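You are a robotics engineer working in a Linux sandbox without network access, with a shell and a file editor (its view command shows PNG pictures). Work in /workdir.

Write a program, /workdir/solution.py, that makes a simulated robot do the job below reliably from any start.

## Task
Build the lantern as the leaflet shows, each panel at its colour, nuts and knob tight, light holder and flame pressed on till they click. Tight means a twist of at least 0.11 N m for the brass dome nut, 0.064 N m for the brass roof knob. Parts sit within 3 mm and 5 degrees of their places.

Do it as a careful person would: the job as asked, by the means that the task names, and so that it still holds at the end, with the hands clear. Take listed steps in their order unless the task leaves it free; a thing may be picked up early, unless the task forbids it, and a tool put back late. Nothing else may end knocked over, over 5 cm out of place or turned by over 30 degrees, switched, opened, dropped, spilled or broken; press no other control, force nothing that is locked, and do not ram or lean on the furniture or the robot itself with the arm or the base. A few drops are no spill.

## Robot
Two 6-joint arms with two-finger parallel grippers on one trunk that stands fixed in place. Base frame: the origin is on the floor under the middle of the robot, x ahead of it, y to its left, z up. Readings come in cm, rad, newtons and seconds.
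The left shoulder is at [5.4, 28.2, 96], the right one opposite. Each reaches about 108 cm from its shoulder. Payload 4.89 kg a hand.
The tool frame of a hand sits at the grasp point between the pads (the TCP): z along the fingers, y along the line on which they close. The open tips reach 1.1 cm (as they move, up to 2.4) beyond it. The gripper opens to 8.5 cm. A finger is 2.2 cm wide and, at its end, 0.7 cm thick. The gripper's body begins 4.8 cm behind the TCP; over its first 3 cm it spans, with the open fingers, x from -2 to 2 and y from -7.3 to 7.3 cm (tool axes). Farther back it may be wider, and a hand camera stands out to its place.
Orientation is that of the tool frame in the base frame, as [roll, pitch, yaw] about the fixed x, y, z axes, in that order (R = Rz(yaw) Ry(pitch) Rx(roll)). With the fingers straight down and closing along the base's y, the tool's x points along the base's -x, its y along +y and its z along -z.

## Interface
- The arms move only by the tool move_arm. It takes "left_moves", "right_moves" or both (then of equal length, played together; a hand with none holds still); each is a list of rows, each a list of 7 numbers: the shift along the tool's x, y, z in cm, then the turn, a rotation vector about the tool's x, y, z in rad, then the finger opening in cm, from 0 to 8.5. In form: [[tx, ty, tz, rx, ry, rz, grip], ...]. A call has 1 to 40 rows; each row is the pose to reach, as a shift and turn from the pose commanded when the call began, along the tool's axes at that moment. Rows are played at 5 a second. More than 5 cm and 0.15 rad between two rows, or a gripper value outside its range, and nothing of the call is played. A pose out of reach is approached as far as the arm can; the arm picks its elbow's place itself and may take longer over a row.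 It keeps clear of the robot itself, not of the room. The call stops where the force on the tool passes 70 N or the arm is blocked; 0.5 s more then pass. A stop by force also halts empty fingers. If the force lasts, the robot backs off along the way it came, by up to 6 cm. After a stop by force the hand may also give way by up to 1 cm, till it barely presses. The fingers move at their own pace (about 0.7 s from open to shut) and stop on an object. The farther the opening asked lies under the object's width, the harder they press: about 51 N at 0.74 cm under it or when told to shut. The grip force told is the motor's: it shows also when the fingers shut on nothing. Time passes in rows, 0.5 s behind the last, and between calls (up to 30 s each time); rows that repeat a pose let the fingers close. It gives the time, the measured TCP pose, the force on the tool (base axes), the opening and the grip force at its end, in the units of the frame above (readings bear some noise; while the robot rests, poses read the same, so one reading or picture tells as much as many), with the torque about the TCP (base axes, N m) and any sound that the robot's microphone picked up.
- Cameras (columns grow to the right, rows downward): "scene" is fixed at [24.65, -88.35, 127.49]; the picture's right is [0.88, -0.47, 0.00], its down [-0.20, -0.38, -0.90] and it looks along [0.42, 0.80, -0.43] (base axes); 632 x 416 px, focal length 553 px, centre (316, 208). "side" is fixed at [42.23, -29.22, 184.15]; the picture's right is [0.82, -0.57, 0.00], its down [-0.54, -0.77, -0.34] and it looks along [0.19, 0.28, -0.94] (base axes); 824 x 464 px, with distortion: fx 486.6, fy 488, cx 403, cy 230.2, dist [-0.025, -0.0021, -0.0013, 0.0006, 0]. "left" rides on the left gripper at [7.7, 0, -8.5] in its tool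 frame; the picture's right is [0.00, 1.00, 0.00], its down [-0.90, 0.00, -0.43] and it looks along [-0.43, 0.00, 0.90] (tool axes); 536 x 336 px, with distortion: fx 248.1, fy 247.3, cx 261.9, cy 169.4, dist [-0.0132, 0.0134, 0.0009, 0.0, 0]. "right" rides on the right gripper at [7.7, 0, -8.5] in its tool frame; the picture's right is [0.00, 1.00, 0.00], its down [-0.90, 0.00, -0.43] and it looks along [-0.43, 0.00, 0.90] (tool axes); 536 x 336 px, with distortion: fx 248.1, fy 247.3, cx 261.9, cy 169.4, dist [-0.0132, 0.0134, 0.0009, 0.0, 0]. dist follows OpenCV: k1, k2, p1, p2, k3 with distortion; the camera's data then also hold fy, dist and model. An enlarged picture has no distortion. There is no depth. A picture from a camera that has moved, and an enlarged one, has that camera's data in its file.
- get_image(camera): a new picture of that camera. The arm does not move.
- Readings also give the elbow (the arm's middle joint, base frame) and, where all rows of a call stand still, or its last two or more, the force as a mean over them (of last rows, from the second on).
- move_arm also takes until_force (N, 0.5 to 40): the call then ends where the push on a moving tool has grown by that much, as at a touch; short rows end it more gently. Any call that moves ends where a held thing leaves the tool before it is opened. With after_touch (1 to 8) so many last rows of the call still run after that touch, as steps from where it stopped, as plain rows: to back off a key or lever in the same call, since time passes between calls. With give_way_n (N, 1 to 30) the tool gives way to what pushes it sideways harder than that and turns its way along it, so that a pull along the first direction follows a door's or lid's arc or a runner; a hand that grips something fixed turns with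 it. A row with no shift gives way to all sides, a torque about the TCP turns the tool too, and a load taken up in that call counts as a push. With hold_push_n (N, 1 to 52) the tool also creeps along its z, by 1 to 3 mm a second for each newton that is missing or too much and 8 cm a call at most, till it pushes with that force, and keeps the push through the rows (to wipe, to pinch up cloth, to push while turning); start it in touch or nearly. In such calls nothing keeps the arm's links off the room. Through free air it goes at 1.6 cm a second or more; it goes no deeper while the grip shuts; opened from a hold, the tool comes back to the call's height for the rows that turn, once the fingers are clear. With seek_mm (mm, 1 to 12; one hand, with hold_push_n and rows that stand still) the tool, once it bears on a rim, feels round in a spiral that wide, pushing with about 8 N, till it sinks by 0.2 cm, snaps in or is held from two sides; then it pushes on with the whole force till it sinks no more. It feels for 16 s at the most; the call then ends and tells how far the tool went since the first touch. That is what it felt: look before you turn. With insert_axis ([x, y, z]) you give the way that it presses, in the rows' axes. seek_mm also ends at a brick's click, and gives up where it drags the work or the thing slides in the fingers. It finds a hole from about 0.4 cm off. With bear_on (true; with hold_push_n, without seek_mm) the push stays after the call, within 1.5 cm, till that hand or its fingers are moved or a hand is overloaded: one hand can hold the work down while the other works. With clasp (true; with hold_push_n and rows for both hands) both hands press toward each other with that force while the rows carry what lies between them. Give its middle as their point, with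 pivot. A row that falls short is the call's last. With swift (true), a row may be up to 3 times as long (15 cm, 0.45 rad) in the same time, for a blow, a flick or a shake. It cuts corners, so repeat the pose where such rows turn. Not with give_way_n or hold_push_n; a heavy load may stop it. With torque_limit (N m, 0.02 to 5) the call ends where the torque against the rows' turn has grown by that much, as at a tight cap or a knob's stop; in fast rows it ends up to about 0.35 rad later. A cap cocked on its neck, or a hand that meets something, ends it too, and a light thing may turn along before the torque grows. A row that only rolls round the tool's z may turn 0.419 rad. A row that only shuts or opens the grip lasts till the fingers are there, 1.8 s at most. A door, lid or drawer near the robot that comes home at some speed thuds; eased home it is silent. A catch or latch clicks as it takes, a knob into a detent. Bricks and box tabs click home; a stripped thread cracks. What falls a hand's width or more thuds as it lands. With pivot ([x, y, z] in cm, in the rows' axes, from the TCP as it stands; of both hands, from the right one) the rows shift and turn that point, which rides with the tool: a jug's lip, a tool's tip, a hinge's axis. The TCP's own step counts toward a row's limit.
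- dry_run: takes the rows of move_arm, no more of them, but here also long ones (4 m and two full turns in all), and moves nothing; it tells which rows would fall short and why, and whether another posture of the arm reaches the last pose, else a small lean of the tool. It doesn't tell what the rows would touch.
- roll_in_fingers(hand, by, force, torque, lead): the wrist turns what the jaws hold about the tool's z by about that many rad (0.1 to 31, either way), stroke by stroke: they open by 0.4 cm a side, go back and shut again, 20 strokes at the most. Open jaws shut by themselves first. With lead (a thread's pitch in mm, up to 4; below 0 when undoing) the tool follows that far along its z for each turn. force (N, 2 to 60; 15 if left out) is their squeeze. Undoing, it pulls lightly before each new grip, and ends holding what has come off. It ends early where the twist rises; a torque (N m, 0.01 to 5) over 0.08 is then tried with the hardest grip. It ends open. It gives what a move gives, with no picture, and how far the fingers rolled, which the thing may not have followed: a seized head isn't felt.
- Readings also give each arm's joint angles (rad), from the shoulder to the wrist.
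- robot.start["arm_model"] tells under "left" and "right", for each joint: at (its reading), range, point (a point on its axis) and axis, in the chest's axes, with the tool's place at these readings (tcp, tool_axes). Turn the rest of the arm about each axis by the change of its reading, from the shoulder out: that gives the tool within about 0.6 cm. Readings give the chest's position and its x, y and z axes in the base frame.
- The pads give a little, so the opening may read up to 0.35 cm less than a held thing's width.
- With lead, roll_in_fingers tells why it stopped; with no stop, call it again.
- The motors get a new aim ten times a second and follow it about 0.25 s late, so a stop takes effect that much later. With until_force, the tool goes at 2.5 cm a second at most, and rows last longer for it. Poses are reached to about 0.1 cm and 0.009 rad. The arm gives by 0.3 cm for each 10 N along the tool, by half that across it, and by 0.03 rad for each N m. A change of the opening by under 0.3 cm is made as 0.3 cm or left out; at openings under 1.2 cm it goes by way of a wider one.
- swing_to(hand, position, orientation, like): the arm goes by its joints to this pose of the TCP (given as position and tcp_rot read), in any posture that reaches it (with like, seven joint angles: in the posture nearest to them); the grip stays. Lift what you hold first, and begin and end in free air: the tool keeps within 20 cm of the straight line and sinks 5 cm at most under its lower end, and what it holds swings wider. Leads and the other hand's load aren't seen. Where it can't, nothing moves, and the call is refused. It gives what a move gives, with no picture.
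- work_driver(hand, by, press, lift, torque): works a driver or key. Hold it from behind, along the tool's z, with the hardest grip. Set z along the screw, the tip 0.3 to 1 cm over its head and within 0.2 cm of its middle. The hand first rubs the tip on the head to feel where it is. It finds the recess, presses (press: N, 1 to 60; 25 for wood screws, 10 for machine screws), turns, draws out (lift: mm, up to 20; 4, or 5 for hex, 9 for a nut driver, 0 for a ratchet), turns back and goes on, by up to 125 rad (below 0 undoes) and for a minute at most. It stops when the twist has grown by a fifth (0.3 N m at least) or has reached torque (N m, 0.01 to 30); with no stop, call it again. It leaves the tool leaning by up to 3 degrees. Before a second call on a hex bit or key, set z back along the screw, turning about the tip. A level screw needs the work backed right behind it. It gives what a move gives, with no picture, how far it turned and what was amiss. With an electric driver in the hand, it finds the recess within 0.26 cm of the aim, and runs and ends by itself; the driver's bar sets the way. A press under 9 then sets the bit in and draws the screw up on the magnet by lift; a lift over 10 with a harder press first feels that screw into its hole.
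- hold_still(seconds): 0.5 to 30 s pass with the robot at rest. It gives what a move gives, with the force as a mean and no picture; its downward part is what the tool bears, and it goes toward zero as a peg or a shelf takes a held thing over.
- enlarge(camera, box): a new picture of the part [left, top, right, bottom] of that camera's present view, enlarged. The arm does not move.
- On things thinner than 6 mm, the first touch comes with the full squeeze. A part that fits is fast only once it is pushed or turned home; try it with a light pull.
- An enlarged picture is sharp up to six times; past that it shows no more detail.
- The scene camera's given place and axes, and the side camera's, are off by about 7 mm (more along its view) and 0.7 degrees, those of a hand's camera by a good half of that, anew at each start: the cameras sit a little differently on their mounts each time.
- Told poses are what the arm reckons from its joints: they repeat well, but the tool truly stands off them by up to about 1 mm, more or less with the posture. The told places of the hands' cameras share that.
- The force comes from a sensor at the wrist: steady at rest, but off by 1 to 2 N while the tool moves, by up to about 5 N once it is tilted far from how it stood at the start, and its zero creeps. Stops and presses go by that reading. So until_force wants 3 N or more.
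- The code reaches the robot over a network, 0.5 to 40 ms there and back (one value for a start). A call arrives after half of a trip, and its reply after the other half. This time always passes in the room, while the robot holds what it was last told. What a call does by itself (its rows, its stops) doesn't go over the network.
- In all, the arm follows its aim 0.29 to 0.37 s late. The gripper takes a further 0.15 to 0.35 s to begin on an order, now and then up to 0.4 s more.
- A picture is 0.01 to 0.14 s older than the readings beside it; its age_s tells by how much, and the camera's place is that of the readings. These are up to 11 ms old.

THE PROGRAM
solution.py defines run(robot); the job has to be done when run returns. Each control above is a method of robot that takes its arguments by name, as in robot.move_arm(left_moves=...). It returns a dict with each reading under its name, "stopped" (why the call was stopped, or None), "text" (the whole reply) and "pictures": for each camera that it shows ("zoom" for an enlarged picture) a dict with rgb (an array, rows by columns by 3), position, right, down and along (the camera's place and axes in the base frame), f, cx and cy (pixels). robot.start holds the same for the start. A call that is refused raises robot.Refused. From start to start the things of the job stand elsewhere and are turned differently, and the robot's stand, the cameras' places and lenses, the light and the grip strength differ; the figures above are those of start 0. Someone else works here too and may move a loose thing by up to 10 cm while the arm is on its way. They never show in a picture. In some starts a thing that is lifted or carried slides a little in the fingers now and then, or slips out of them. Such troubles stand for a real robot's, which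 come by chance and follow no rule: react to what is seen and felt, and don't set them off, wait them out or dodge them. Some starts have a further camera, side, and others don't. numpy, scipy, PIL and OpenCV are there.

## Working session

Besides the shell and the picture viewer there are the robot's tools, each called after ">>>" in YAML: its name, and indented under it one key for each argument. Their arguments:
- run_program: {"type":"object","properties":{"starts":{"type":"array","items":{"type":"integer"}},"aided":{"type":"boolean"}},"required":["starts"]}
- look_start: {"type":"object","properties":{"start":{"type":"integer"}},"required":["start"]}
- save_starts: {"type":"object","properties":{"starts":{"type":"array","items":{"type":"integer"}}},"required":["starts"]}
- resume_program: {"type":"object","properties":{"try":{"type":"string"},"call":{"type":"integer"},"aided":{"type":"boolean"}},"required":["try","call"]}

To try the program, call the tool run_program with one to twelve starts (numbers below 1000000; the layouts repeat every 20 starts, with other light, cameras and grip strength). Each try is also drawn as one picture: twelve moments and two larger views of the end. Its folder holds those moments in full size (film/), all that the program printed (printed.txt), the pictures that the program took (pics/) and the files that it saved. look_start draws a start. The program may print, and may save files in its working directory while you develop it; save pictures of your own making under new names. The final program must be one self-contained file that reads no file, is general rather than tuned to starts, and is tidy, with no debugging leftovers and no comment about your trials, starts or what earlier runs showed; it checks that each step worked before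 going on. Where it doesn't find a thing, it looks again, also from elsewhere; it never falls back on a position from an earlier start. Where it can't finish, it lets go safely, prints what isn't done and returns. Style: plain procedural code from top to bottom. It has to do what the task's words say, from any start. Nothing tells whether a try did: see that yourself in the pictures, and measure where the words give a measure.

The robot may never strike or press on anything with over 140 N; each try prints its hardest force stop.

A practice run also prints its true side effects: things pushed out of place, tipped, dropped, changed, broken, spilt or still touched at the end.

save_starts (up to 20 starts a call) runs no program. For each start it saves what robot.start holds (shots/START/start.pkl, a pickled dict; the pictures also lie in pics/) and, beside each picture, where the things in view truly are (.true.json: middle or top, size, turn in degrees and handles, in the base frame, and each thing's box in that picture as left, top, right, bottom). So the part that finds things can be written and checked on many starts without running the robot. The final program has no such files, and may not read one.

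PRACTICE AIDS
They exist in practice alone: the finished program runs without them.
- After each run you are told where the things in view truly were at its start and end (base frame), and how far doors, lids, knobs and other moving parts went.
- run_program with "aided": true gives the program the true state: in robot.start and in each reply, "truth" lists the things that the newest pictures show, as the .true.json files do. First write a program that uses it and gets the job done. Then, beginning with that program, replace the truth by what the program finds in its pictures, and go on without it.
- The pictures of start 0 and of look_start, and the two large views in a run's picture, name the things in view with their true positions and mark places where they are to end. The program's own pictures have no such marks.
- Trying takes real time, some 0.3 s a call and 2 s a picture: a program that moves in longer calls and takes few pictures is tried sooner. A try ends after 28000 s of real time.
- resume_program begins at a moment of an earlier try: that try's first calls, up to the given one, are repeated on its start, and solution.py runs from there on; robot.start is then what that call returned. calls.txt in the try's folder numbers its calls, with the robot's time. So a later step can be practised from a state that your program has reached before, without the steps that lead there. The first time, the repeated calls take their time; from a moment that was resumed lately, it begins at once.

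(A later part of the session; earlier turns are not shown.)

View /workdir/runs/034_start109/film.png

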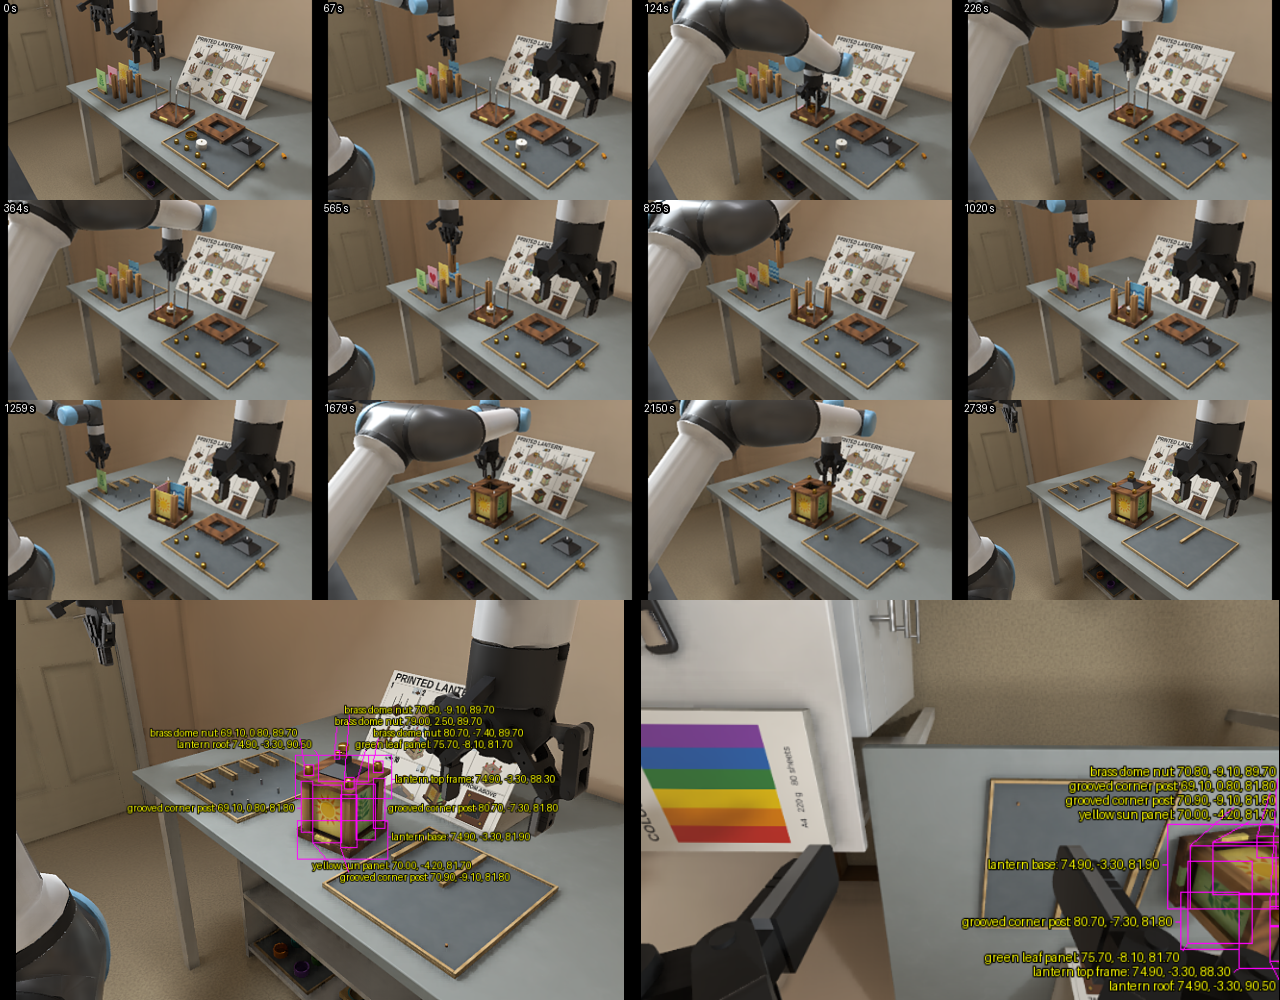

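```bash
cd /workdir; python3 - <<'E'
from PIL import Image, ImageDraw
import glob
for name,rng in (('a',range(108,114)),('b',range(114,120))):
    M=Image.new('RGB',(1280,1200))
    for i,s in enumerate(rng):
        f=sorted(glob.glob(f'runs/034_start{s}/film/11_*.png'))[0]
        im=Image.open(f).convert('RGB'); ImageDraw.Draw(im).text((20,20),str(s),fill=(255,255,0))
        M.paste(im,((i%2)*640,(i//2)*400))
    M=M.resize((1600,1500),Image.LANCZOS)
    M.save(f'/tmp/ends_{name}.png')
E
cat dev/pics.py; tail -n 25 runs/034_start109/calls.txt | cut -c1-260
```

```text
import sys,glob,os,cv2,numpy as np
W=int(os.environ.get('W',400));C=int(os.environ.get('C',4))
ims=[]
for a in sys.argv[1:]:
    run,r=a.split(':')
    d='/workdir/runs/'+run
    rows=[l.split() for l in open(d+'/calls.txt') if 'enlarge' in l]
    c=[int(x[0]) for x in rows]
    f=sorted(glob.glob(d+'/pics/*_zoom.png'),key=lambda x:int(x.split('/')[-1].split('_')[0]))
    for rr in r.split(','):
        lo,hi=(map(int,rr.split('-')) if '-' in rr else (int(rr),int(rr)))
        for i,n in enumerate(c):
            if lo<=n<=hi:
                im=cv2.imread(f[i-len(c)]); h,w=im.shape[:2]
                im=cv2.resize(im,(W,int(h*W/w)),interpolation=cv2.INTER_AREA)
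                cv2.putText(im,f'{n} {rows[i][1]}s',(3,14),0,0.5,(0,255,255),1)
                ims.append(im)
H=max(i.shape[0] for i in ims)
M=np.zeros((H*((len(ims)+C-1)//C),W*C,3),'u1')
for k,i in enumerate(ims): M[k//C*H:k//C*H+i.shape[0],k%C*W:k%C*W+W]=i
cv2.imwrite(os.environ.get('O','/tmp/a.png'),M); print(len(ims))
1106 2543.6 s move_arm
1107 2544.8 s move_arm
1108 2544.8 s enlarge
1109 2544.8 s enlarge
1110 2546.0 s move_arm
1111 2546.0 s enlarge
1112 2547.2 s move_arm
1113 2549.7 s move_arm
1114 2551.9 s move_arm
1115 2605.1 s roll_in_fingers
1116 2606.2 s move_arm
1117 2607.3 s move_arm
1118 2608.4 s move_arm
1119 2661.9 s roll_in_fingers
1120 2663.0 s move_arm
1121 2664.1 s move_arm
1122 2665.2 s move_arm
1123 2725.1 s roll_in_fingers
1124 2726.2 s move_arm
1125 2729.1 s move_arm
1126 2729.2 s enlarge
1127 2734.1 s move_arm
1128 2735.4 s move_arm
1129 2735.5 s enlarge
1130 2739.2 s move_arm
```

View /tmp/ends_a.png

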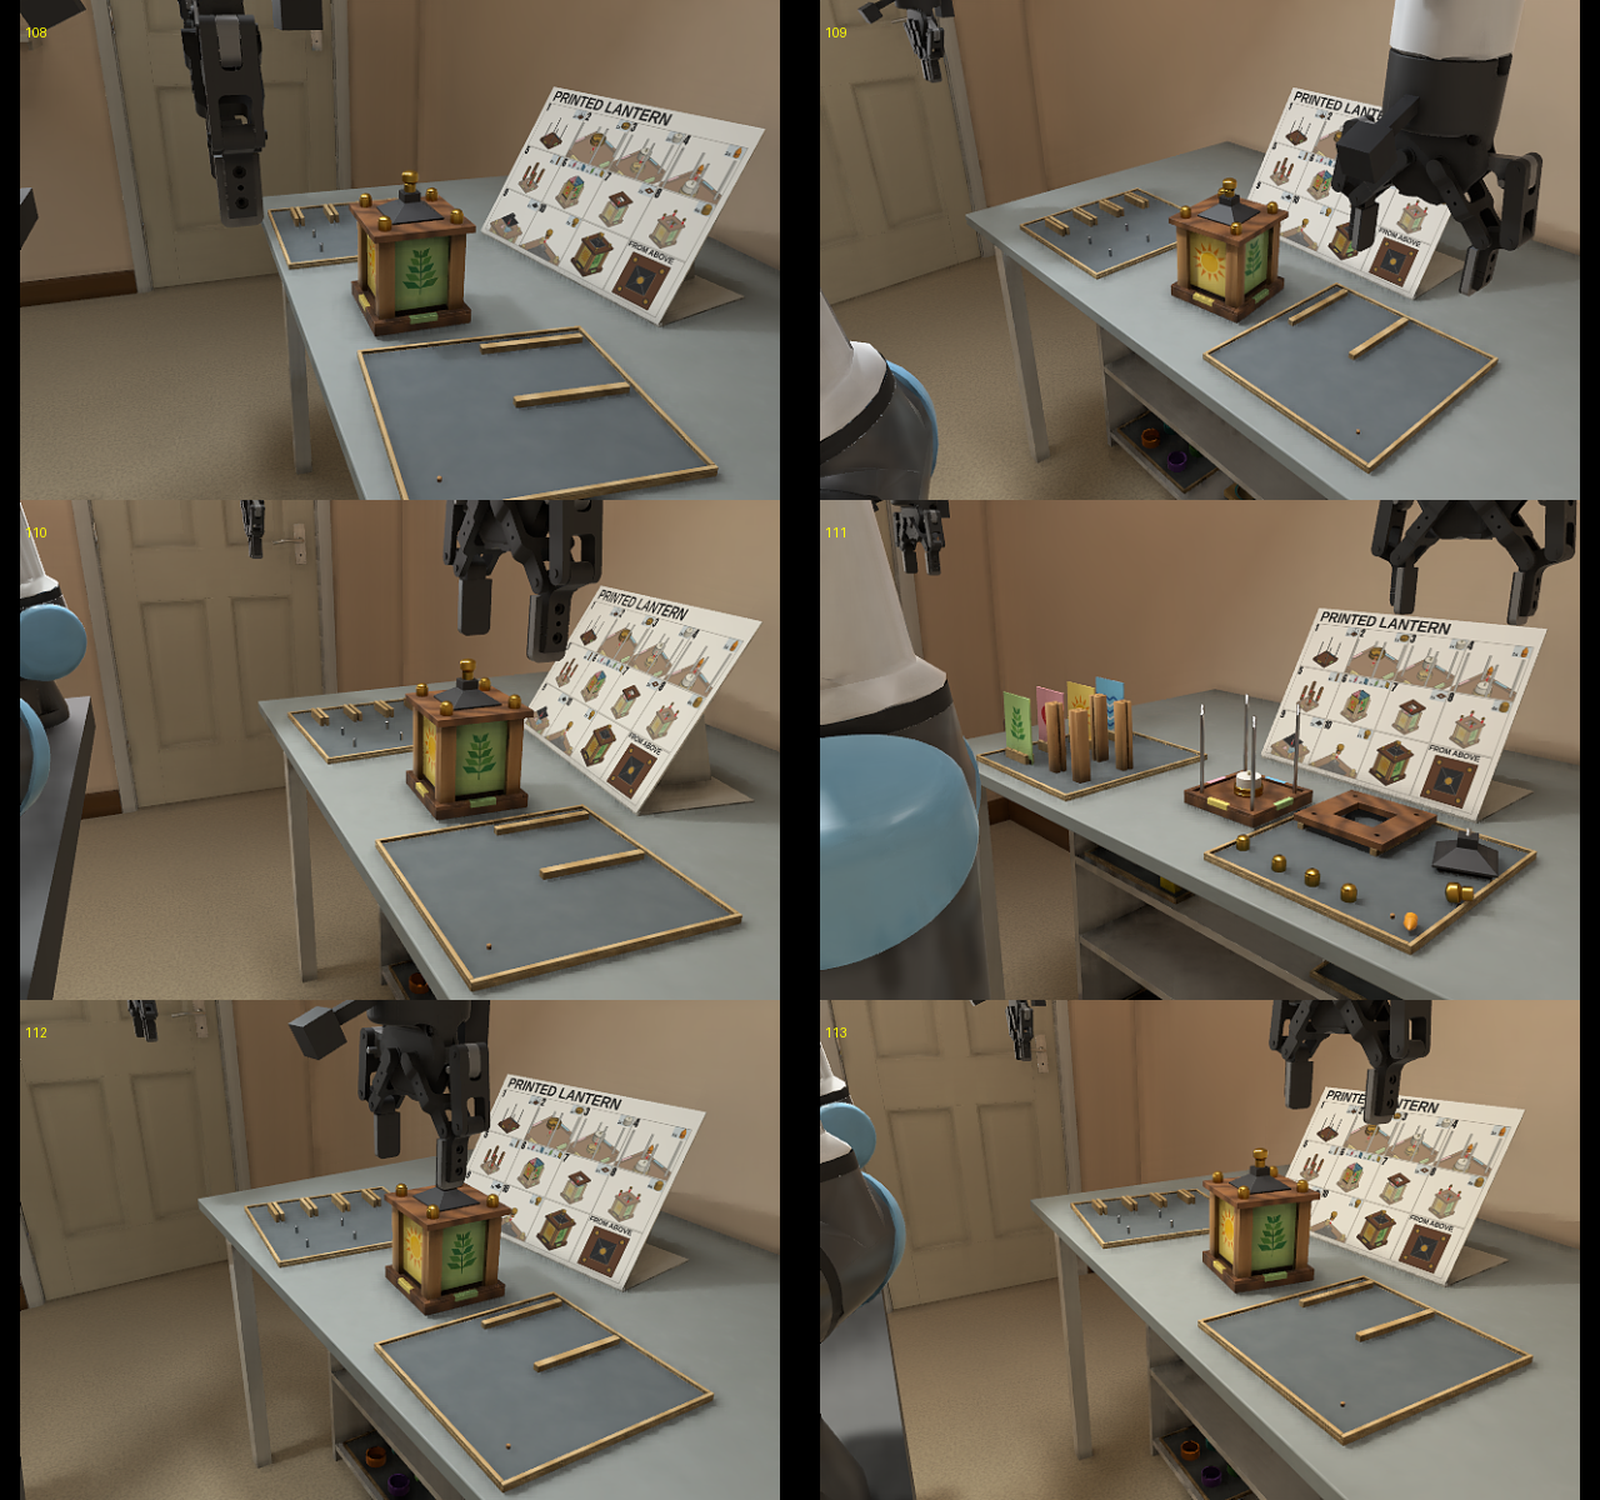

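View /tmp/ends_b.png

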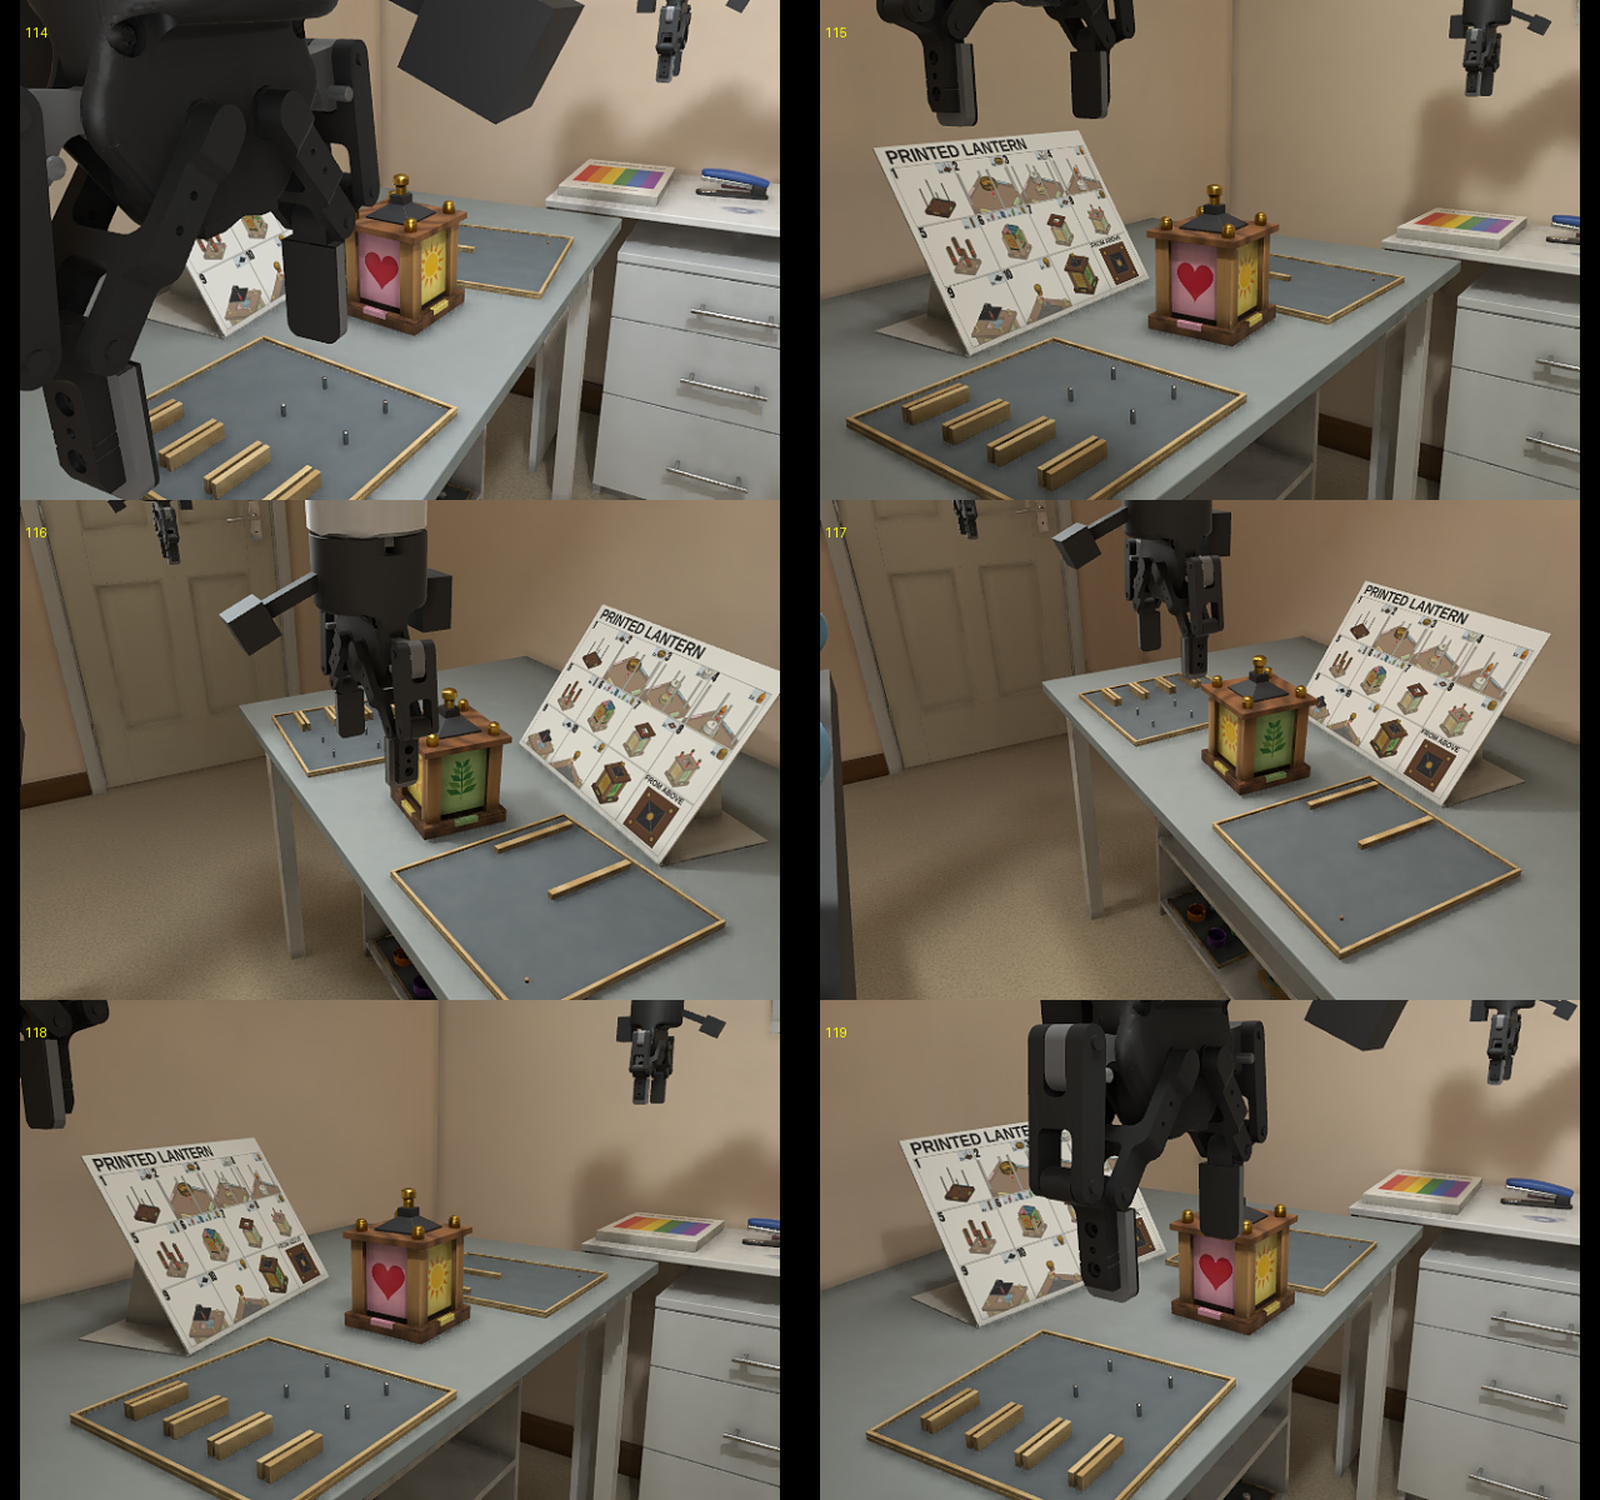

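```bash
cd /workdir; args=""; for s in 108 109 110 112 113 114 115 116 117 118 119; do n=$(grep enlarge runs/034_start$s/calls.txt | tail -n 1 | cut -d' ' -f1); args="$args 034_start$s:$n"; done; echo $args; W=380 C=4 O=/tmp/knobs.png python3 dev/pics.py $args; grep -c enlarge runs/034_start111/calls.txt; grep enlarge runs/034_start111/calls.txt | awk '{printf "%s:%s ",$1,$2}'; echo; grep -n "^def " solution.py | awk -F'def ' '{printf "%s%s | ",$1,$2}' | cut -c1-9000
```

```text
034_start108:1624 034_start109:1129 034_start110:1315 034_start112:1028 034_start113:1493 034_start114:1221 034_start115:1135 034_start116:1139 034_start117:1166 034_start118:1035 034_start119:1420
11
184
3:4.1 5:22.6 7:42.4 9:62.5 11:64.6 13:68.0 15:71.5 17:73.3 19:76.3 21:79.8 24:84.5 26:88.0 28:90.0 30:93.5 32:96.9 34:98.7 36:101.8 38:103.8 41:113.4 44:119.5 46:123.2 48:127.1 50:130.3 51:130.7 54:134.3 58:140.4 62:147.9 63:148.0 65:150.0 87:186.3 90:192.4 92:193.4 95:199.5 97:202.2 99:206.2 101:209.4 102:209.7 105:212.4 109:218.4 113:225.0 114:225.0 116:227.1 136:253.8 139:259.8 141:260.9 144:266.9 146:269.6 148:272.2 150:275.1 153:279.2 155:282.6 159:291.8 161:295.0 163:298.5 165:301.8 167:305.2 169:308.4 174:314.9 177:319.8 179:323.2 181:326.5 183:330.0 186:334.2 188:337.2 190:339.5 192:342.9 194:346.1 196:349.6 198:352.9 201:356.5 204:360.9 206:364.2 208:367.6 210:370.8 212:374.2 214:377.4 216:380.5 220:388.6 222:391.9 224:393.9 226:398.2 228:401.4 230:403.3 232:407.4 234:410.6 236:412.7 238:415.9 240:420.3 242:423.5 244:426.4 247:434.7 250:438.9 252:442.4 254:445.7 256:449.1 258:452.3 262:457.8 265:462.9 267:466.4 270:470.6 272:474.1 274:477.3 276:480.9 278:484.1 280:487.1 282:490.7 284:493.9 286:496.0 288:499.4 290:502.7 292:506.2 294:509.5 296:512.2 298:515.6 300:518.9 302:522.2 306:530.4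 308:533.7 314:541.0 317:547.0 319:548.1 322:554.2 324:556.8 326:559.5 328:562.4 330:565.5 332:568.9 335:577.2 337:580.4 340:584.9 342:588.2 344:591.5 346:594.8 350:600.4 353:605.5 356:609.9 358:613.1 360:616.6 362:619.9 364:623.0 366:625.4 368:628.9 370:632.1 372:635.6 374:638.9 376:641.4 378:644.8 380:648.1 382:651.1 386:659.3 388:662.6 390:664.6 392:669.0 394:672.2 396:674.2 398:678.0 400:682.0 402:685.3 405:693.7 407:696.9 409:700.4 411:703.6 413:707.0 415:710.3 418:714.8 421:719.8 424:724.2 426:727.5 428:731.0 430:734.2 432:737.2 434:740.9 436:744.1 438:746.2 440:749.6 442:752.9 445:756.2 448:760.6 450:763.9 452:766.9 455:774.1 457:777.4 459:780.8 461:784.0 
19:vec(*a): | 23:norm(v): | 27:unit(v): | 31:wrap(a, period=2 * np.pi): | 35:rot(v): | 39:rotvec(R): | 43:rz(a): | 47:frame(p=(0, 0, 0), R=np.eye(3)): | 53:inv(T): | 57:apply(T, p): | 61:bearing(v): | 65:level(a): | 69:flatten(T): | 73:raised(T, dz): | 77:at_height(T, z): | 81:shifted(T, x): | 86:down(p, yaw=0.0, lean=0.0): | 91:box(x, y, z): | 97:lathe(profile, at=(0, 0), sides=32): | 109:note(reply): | 115:tcp(hand): | 120:opening(hand): | 124:force(hand): | 128:tip_reach(width): | 133:finger_shapes(width): | 141:posture(hand, T, most_inward=0.85): | 156:reachable(hand, *poses, spare=0.3): | 160:swing_and_yaw(T): | 166:between(hand, A, B, step, turn): | 177:play(hand, poses, **options): | 199:part_with(hand): | 206:go(hand, *targets, grip=None, step=4.0, wary=False): | 227:begin(robot): | 241:as_view(camera, picture): | 248:look(hand, target=None, radius=None, past_load=True): | 268:eye(view): | 273:to_pixels(view, q): | 277:project(view, p): | 281:on_level(view, uv, z): | 293:ramp(x, low, high): | 297:tints(view): | 303:likeness(view, surface): | 319:channel(view, surface): | 330:sample(image, uv): | 335:hull(uv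): | 339:inside(polygon, uv, margin): | 345:outline(view, pieces, covers, T, spacing=4.0): | 374:edge_profiles(view, name, uv, normals, reach): | 385:edge_offsets(view, name, uv, normals, reach): | 396:fit(model, place, spread, views, reaches=(0.4, 0.25, 0.15, 0.08, 0.05), x=None): | 448:turned(piece, a): | 455:standing(turns=1, span=2 * np.pi): | 459:part_models(): | 492:model_of(kind, T): | 499:pieces_of(kind): | 503:corners_of(kind): | 507:middle(kind, T): | 512:size_of(kind): | 516:lowest(kind, T): | 520:turned_over(kind, T): | 526:lying(kind, tilts=(0.0,), turns=16, span=2 * np.pi, spin=0.0): | 549:paint(shape, polygons): | 556:seen(view, points): | 565:ground(centre, half, grain, z): | 572:table_grey(views): | 586:silhouette_scores(view, kind, poses, half): | 626:match(views, kind, rests, p, half): | 636:detect(view, kind, rests, centre, radius): | 648:measure(kind, guess, views, spread, reaches=(0.4, 0.25, 0.15, 0.08, 0.05)): | 657:by_notches(T, views): | 670:shows_bore(T, views): | 678:by_mouth(T, views): | 687:gleam(T, views): | 693:by_strip(colour, T, views): | 709:by_near_end(colour, T, views): | 724:agreement(kind, T, views): | 729:room(view, centre, half, own=None): | 755:hand_boxes(width): | 762:filled(pieces): | 769:obstacles(): | 775:box_gap(boxes, points): | 780:hand_gap(G, width, points): | 785:clearance(hand, G, width, points): | 793:within_reach(hand, T): | 800:skyline(): | 804:safe_height(hand, T): | 813:above(hand, T, height=0.0): | 822:keep_low(hand, T): | 844:travel(hand, T, grip=None, alone=True): | 858:park(hand): | 866:unwind(hand): | 874:lower(hand, distance, limit=4.0, step=0.3, way=-UP): | 886:settle(hand, T, tolerance=0.04): | 901:ease(hand): | 909:set_fingers(hand, width): | 914:let_go(hand, spare=1.2): | 932:lookout(hand, place): | 936:lookouts(kind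): | 944:hand_for(p): | 950:alike(kind): | 954:is_loose(kind, T): | 968:take_stock(view, kinds): | 977:strike_off(kind, T): | 988:survey(hand, T): | 998:likely(view, kind, centre, radius, least): | 1013:spot(kind, least): | 1029:rests_near(kind, floor, half, views): | 1041:identify(kind, guess, half, views): | 1063:examine(kind, guess, half): | 1073:locate(kind): | 1091:calibrate(hand, kind, floor=None): | 1130:tips_at(p, yaw, lean, width): | 1135:face_grips(): | 1141:lies_flat(kind, T): | 1145:aslant(tip, way, tilt, width): | 1151:edge_grips(kind, T): | 1161:rubbing(G): | 1169:scoop_grips(T): | 1186:scooping(G): | 1192:side_grips(kind, T, yaw): | 1209:ways_to_grip(kind, T): | 1227:is_ready(hand, kind, H, goals): | 1237:detour(hand, kind, H, width, goals): | 1247:is_scoop(kind, width): | 1251:way_out(G): | 1256:step_back(kind, T, G, gap): | 1262:choose_grip(kind, T, views, goals): | 1287:is_slack(hand, kind): | 1292:close_on(hand, kind, T, G, width): | 1304:straddle(hand, kind, T): | 1320:in_line(H, p): | 1326:scoop(hand, kind, T, G): | 1339:hand_with_room(path, width, tall): | 1345:drag(kind, T, views): | 1375:nudge(kind, T): | 1397:reach_for(hand, kind, T, G, gap, views): | 1411:come_down(hand, kind, T, G, gap): | 1422:take(kind, T, views, goals): | 1451:check_hold(hand, least=0.3): | 1481:bring(hand, T, least=0.3): | 1489:ways_to_set_down(kind, H): | 1502:open_spaces(hand): | 1510:free_place(hand): | 1544:set_down(hand): | 1556:meetings(giver, grips): | 1572:meeting(giver, goals): | 1591:rock_off(hand): | 1607:hand_over(giver, goals, anyway=True): | 1655:carrier(): | 1659:fetch(kind, goals): | 1683:on_base(z, xy=(0, 0, 0), yaw=0.0): | 1687:post_place(a, z=BASE_FLOOR): | 1692:all_round(T, turns): | 1696:record(kind, T): | 1701:sight(wanted, hand='right'): | 1714:refined(*wanted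, hand='right'): | 1719:rod_tops(corners): | 1723:landmark(): | 1728:find_lantern(): | 1742:seems_unmoved(hand): | 1749:was_left_at(T): | 1754:is_there(kind, T, leeway=0.33): | 1765:handiest(poses, width, hand='right'): | 1774:hover(goals): | 1791:enter(G, depth, push=3.0): | 1808:seat(T, inward=0.0): | 1828:leave(kind, T): | 1834:press(T, width, pushes, turns=4): | 1852:click_home(kind, T, top, width): | 1860:put_holder(): | 1871:draw_near(): | 1888:put_light(): | 1898:put_flame(): | 1909:put_post(a): | 1919:grooves(hand, a): | 1926:put_panel(colour): | 1945:square_posts(): | 1964:put_frame(): | 1976:screw_on(kind, T, top, torque): | 2003:put_nut(corner): | 2007:put_roof(): | 2017:put_knob(): | 2023:back_off(): | 2038:persist(step, *arguments): | 2054:get_bearings(): | 2062:stand_clear(): | 2080:run(robot): | 
```

View /tmp/knobs.png

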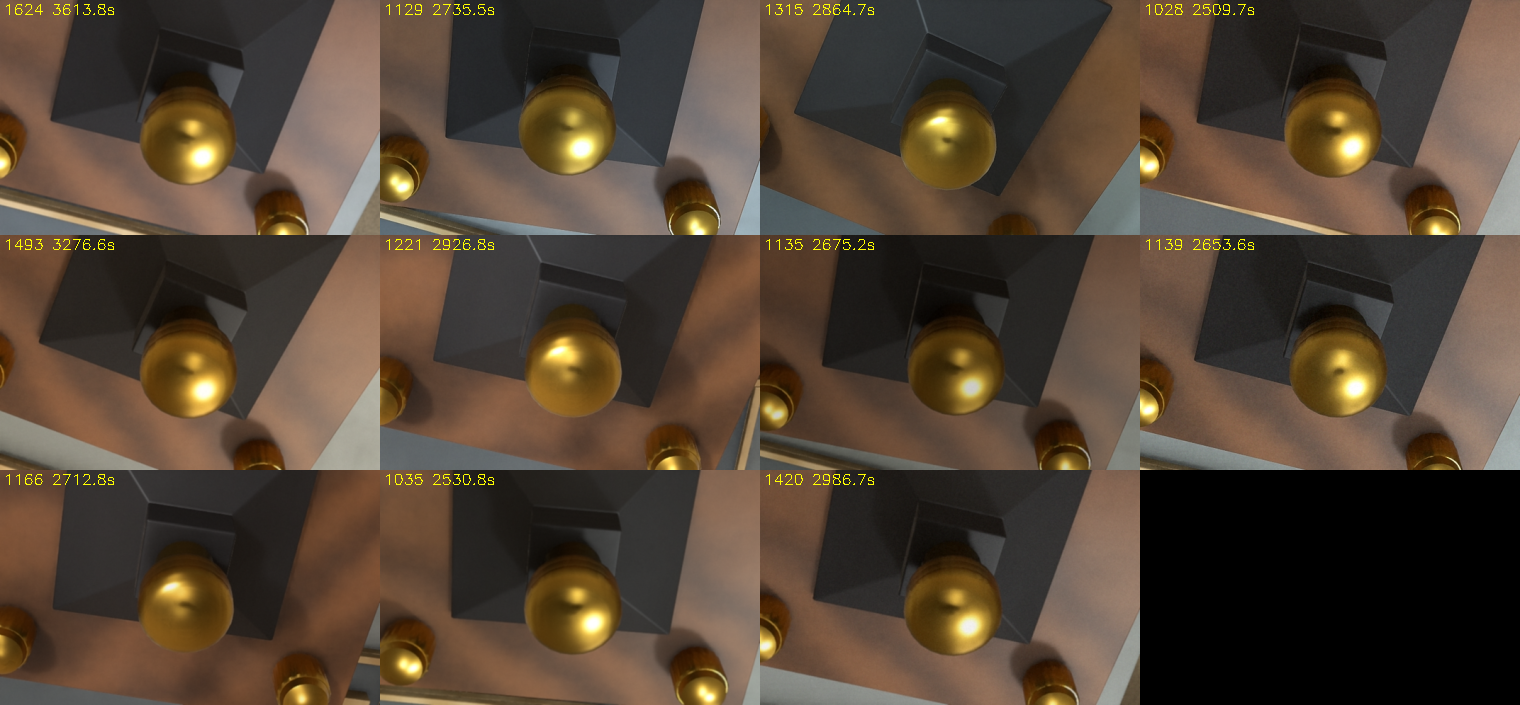

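```bash
cd /workdir; W=380 C=4 O=/tmp/f111.png python3 dev/pics.py 034_start111:144-190; sed -n 925,1090p solution.py
```

```text
20
LOOK_ALIKES = ('flame', 'nut', 'knob')
# Where the hands look from: x and y from where the base stood, and the height.
LOOKOUTS = {'right': [(-8, -27, 104), (-17, -36, 106), (2, -32, 100), (-14, -6, 106), (-14, 20, 104), (-10, -52, 106)],
            'left': [(-13, 32, 110), (-20, 22, 110), (-4, 34, 104), (-18, 44, 108), (-12, 6, 106)]}
SPACES = {'right': [(-14, -30, 106), (-10, -48, 106), (-14, 4, 106)], 'left': [(-12, 6, 106), (-16, 20, 108)]}


def lookout(hand, place):
    return within_reach(hand, down(S['leaflet'] * (1, 1, 0) - (14.5, 0, 0) + place))


def lookouts(kind):
    """Hands and tool poses from which to survey the table, beginning where this part is laid out."""
    if 'leaflet' not in S:
        return [('right', down(p)) for p in ((62, -14, 110), (72, -20, 104), (58, -30, 112), (62, 0, 108))]
    hands = ('left', 'right') if kind in ('post', *SIDES) else ('right', 'left')
    return [(hand, lookout(hand, place)) for hand in hands for place in LOOKOUTS[hand]]


def hand_for(p):
    """The hand that is to look closely at this place: the right one, unless the left gets there more easily."""
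    slack = {hand: posture(hand, down(p + 8 * UP))[0] for hand in OTHER}
    return 'right' if slack['right'] > min(2.0, slack['left']) else 'left'


def alike(kind):
    return LOOK_ALIKES if kind in LOOK_ALIKES else (kind,)


def is_loose(kind, T):
    """False for parts of the lantern, drawings on the leaflet, places out of reach, and where nothing would bear a part."""
    if 'leaflet' not in S:
        return True
    p, high = middle(kind, T), lowest(kind, T) - TABLE
    if np.abs(apply(inv(S['base']), p)[:2]).max() < 7:
        borne = high > 1.3 or size_of(kind) > 5
    else:
        borne = -0.8 < high < 3.4 and abs(p[1] - S['leaflet'][1]) < TABLE_SIDE - 2
    on_leaflet = p[0] > S['leaflet'][0] + (3.5 if S['attempt'] else -1.0) and abs(p[1] - S['leaflet'][1]) < 22
    built = any(norm(p - middle(other, S['base'] @ P)) < 1.8 for other, P in S['done'] if other in alike(kind))
    return borne and not (on_leaflet or built) and posture(hand_for(p), down(p))[0] > -12


def take_stock(view, kinds):
    """Notes where tall parts stand, as the hands have to keep clear of them."""
    for kind in kinds:
        found = [T for score, T in detect(view, kind, STANDING[kind], on_level(view, view['centre'], GROUND), 24)
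                 if score > 0.45 and is_loose(kind, T) and (kind != 'roof' or score > 0.55 and gleam(T, [view]) > 0.55)]
        for n, T in enumerate(found[:4 if kind == 'post' else 1]):
            S['things'][kind, n] = apply(T, filled([corners_of(kind)]))


def strike_off(kind, T):
    """Forgets where a part stood that is about to be taken; the pin of a post and the slot of a panel remain."""
    for (other, n), points in list(S['things'].items()):
        if other == kind and (kind != 'post' or norm(points.mean(0) - middle(kind, T)) < 2.5):
            del S['things'][kind, n]
            if kind == 'post':
                S['things']['pin', n] = vec(*points.mean(0)[:2], TRAY) + box(0.4, 0.4, (0, 2))
            elif kind in SIDES:
                S['things']['slot', kind] = points[points[:, 2] < TRAY + 1.6]


def survey(hand, T):
    """A wide view from this pose."""
    travel(hand, T, grip=None if S['held', hand] else 8.5)
    view = look(hand)
    S.setdefault(('grey', hand), table_grey([view]))
    if hand == 'right' and ('roof', 0) in S['things']:
        take_stock(view, ['roof'])
    return view


def likely(view, kind, centre, radius, least):
    """The few poses round centre in which the view seems most to show the part. After trouble it may lie anyhow, also on the lantern."""
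    fallen = (S['attempt'] > 0 or least < 0.4) and 'leaflet' in S
    rests = [T for group in (STANDING, LYING, FALLEN, ON_EDGE, PROPPED)[:5 if fallen else 2] for T in group.get(kind, [])]
    areas = [(vec(*centre[:2], GROUND), radius, 3)]
    if fallen and norm((S['base'][:3, 3] - centre)[:2]) < radius + 5:
        areas += [(apply(S['base'], z * UP), 4, 1) for z in (BASE_FLOOR, 4.2, FRAME_TOP)]
    found = []
    for place, reach, count in areas:
        hits = [(score - 0.1 * norm((middle(kind, T) - centre)[:2]) / radius, T)
                for score, T in detect(view, kind, rests, place, reach) if score > least and is_loose(kind, T)]
        found += sorted(hits, key=lambda hit: -hit[0])[:count]
    return [T for _, T in sorted(found, key=lambda hit: -hit[0])]


def spot(kind, least):
    """Yields likely poses of a loose part: first near where it was last, then wherever a hand's camera can see."""
    if S['last'] is not None:
        last, p = S['last'], middle(kind, S['last'])
        hand = hand_for(p)
        if lowest(kind, last) < TRAY + 2.5:
            yield raised(last, (GROUND - lowest(kind, last)) * (norm((p - S['base'][:3, 3])[:2]) > 9))
        for yaw in (0.0, 1.6, -1.6):
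            T = above(hand, down(p, bearing(p - S['shoulder', hand]) + yaw), skyline() + 9)
            yield from likely(survey(hand, T), kind, p, 13, least)
        yield last
    for hand, T in lookouts(kind):
        view = survey(hand, T)
        yield from likely(view, kind, on_level(view, view['centre'], GROUND), 26, least)


def rests_near(kind, floor, half, views):
    """Fits the part, in each way that it can rest, within half of a point of the floor. Gives how well each suits, and its pose."""
    small, found = kind in LOOK_ALIKES, []
    ways = [(FALLEN, LOOSE)] if small else [(rests, ASKEW) for rests in (STANDING, FALLEN, ON_EDGE, PROPPED)]
    for rests, spread in [(STANDING, LOOSE), (LYING, ASKEW)] + ways:
        for _, T in match(views, kind, rests[kind], floor, half)[:1 + (small or rests is PROPPED)] if kind in rests else ():
            share, T = measure(kind, T, views, spread, COARSE)
            usual = (0.04 if small else 0.1) * (rests is STANDING and spread is LOOSE)
            found.append(((share + agreement(kind, T, views) + usual) * (share > 0.25), T))
    return found


def identify(kind, guess, half, views):
    """The rest of the part, within half of the guess, that suits these views best. Returns how sure that is, and the pose."""
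    z = lowest(kind, guess)
    quality, T = max([(0.0, guess)] + rests_near(kind, vec(*middle(kind, guess)[:2], z), half, views), key=lambda f: f[0])
    p = middle(kind, T)
    if any(rival > quality and norm((middle(other, P) - p)[:2]) < 1.25
           for other in alike(kind) if other != kind for rival, P in rests_near(other, vec(*p[:2], z), 1.2, views)):
        return 0.0, T
    if kind == 'post':
        T = turned_over(kind, T) if T[2, 2] < 0 else T
        T = measure(kind, by_notches(T, views), views, LOOSE)[1] if T[2, 2] > 0.85 else T
    if kind == 'roof' and T[2, 2] > 0.9 and gleam(T, views) < 0.3:
        quality -= 0.5
    if kind == 'nut' and T[2, 2] > 0.9 and shows_bore(T, views):
        T = measure(kind, turned_over(kind, T), views, LOOSE)[1]
    if norm(T[:3, 2] - UP) * min(size_of(kind), 7) < (0.5 if kind in SIDES or kind in LOOK_ALIKES else 0.25):
        T = frame(middle(kind, T) - middle(kind, flatten(T))) @ flatten(T)
    if kind == 'holder':
        T = by_mouth(T, views)
    return quality, by_strip(kind, T, views) if kind in SIDES and T[2, 2] < 0.97 else T


def examine(kind, guess, half):
    """Measures a part, which is within half of the guess, from close by. Returns how sure that is, its pose and the views."""
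    p = middle(kind, guess)
    hand, views = hand_for(p), []
    for yaw in (QUARTER, 0.0):
        travel(hand, above(hand, down(p, yaw)), grip=None if S['held', hand] else 8.5)
        views.append(look(hand, p, size_of(kind) + half))
    return *identify(kind, guess, half, views), views


def locate(kind):
    """Finds a loose part. Returns its pose and close views of it."""
    for least, enough in ((0.45, 0.9), (0.32, 0.75)):
        tried, best = [], (enough, None, None)
        for guess in spot(kind, least):
            if all(norm(middle(kind, guess) - p) > 1.0 for p in tried):
                tried.append(middle(kind, guess))
                quality, T, views = examine(kind, guess, max(2.2, 0.6 * size_of(kind)))
                quality -= 0.1 * sum(norm(G[:3, 3] - middle(kind, T)) < size_of(kind) + 3 for G in S['tried'][1:])
                if quality > best[0] and is_loose(kind, T):
                    best = quality, T, views
                if best[0] > 1.1:
                    break
        if best[1] is not None:
            return best[1:]
    raise Trouble('the %s is not to be found' % kind)
```

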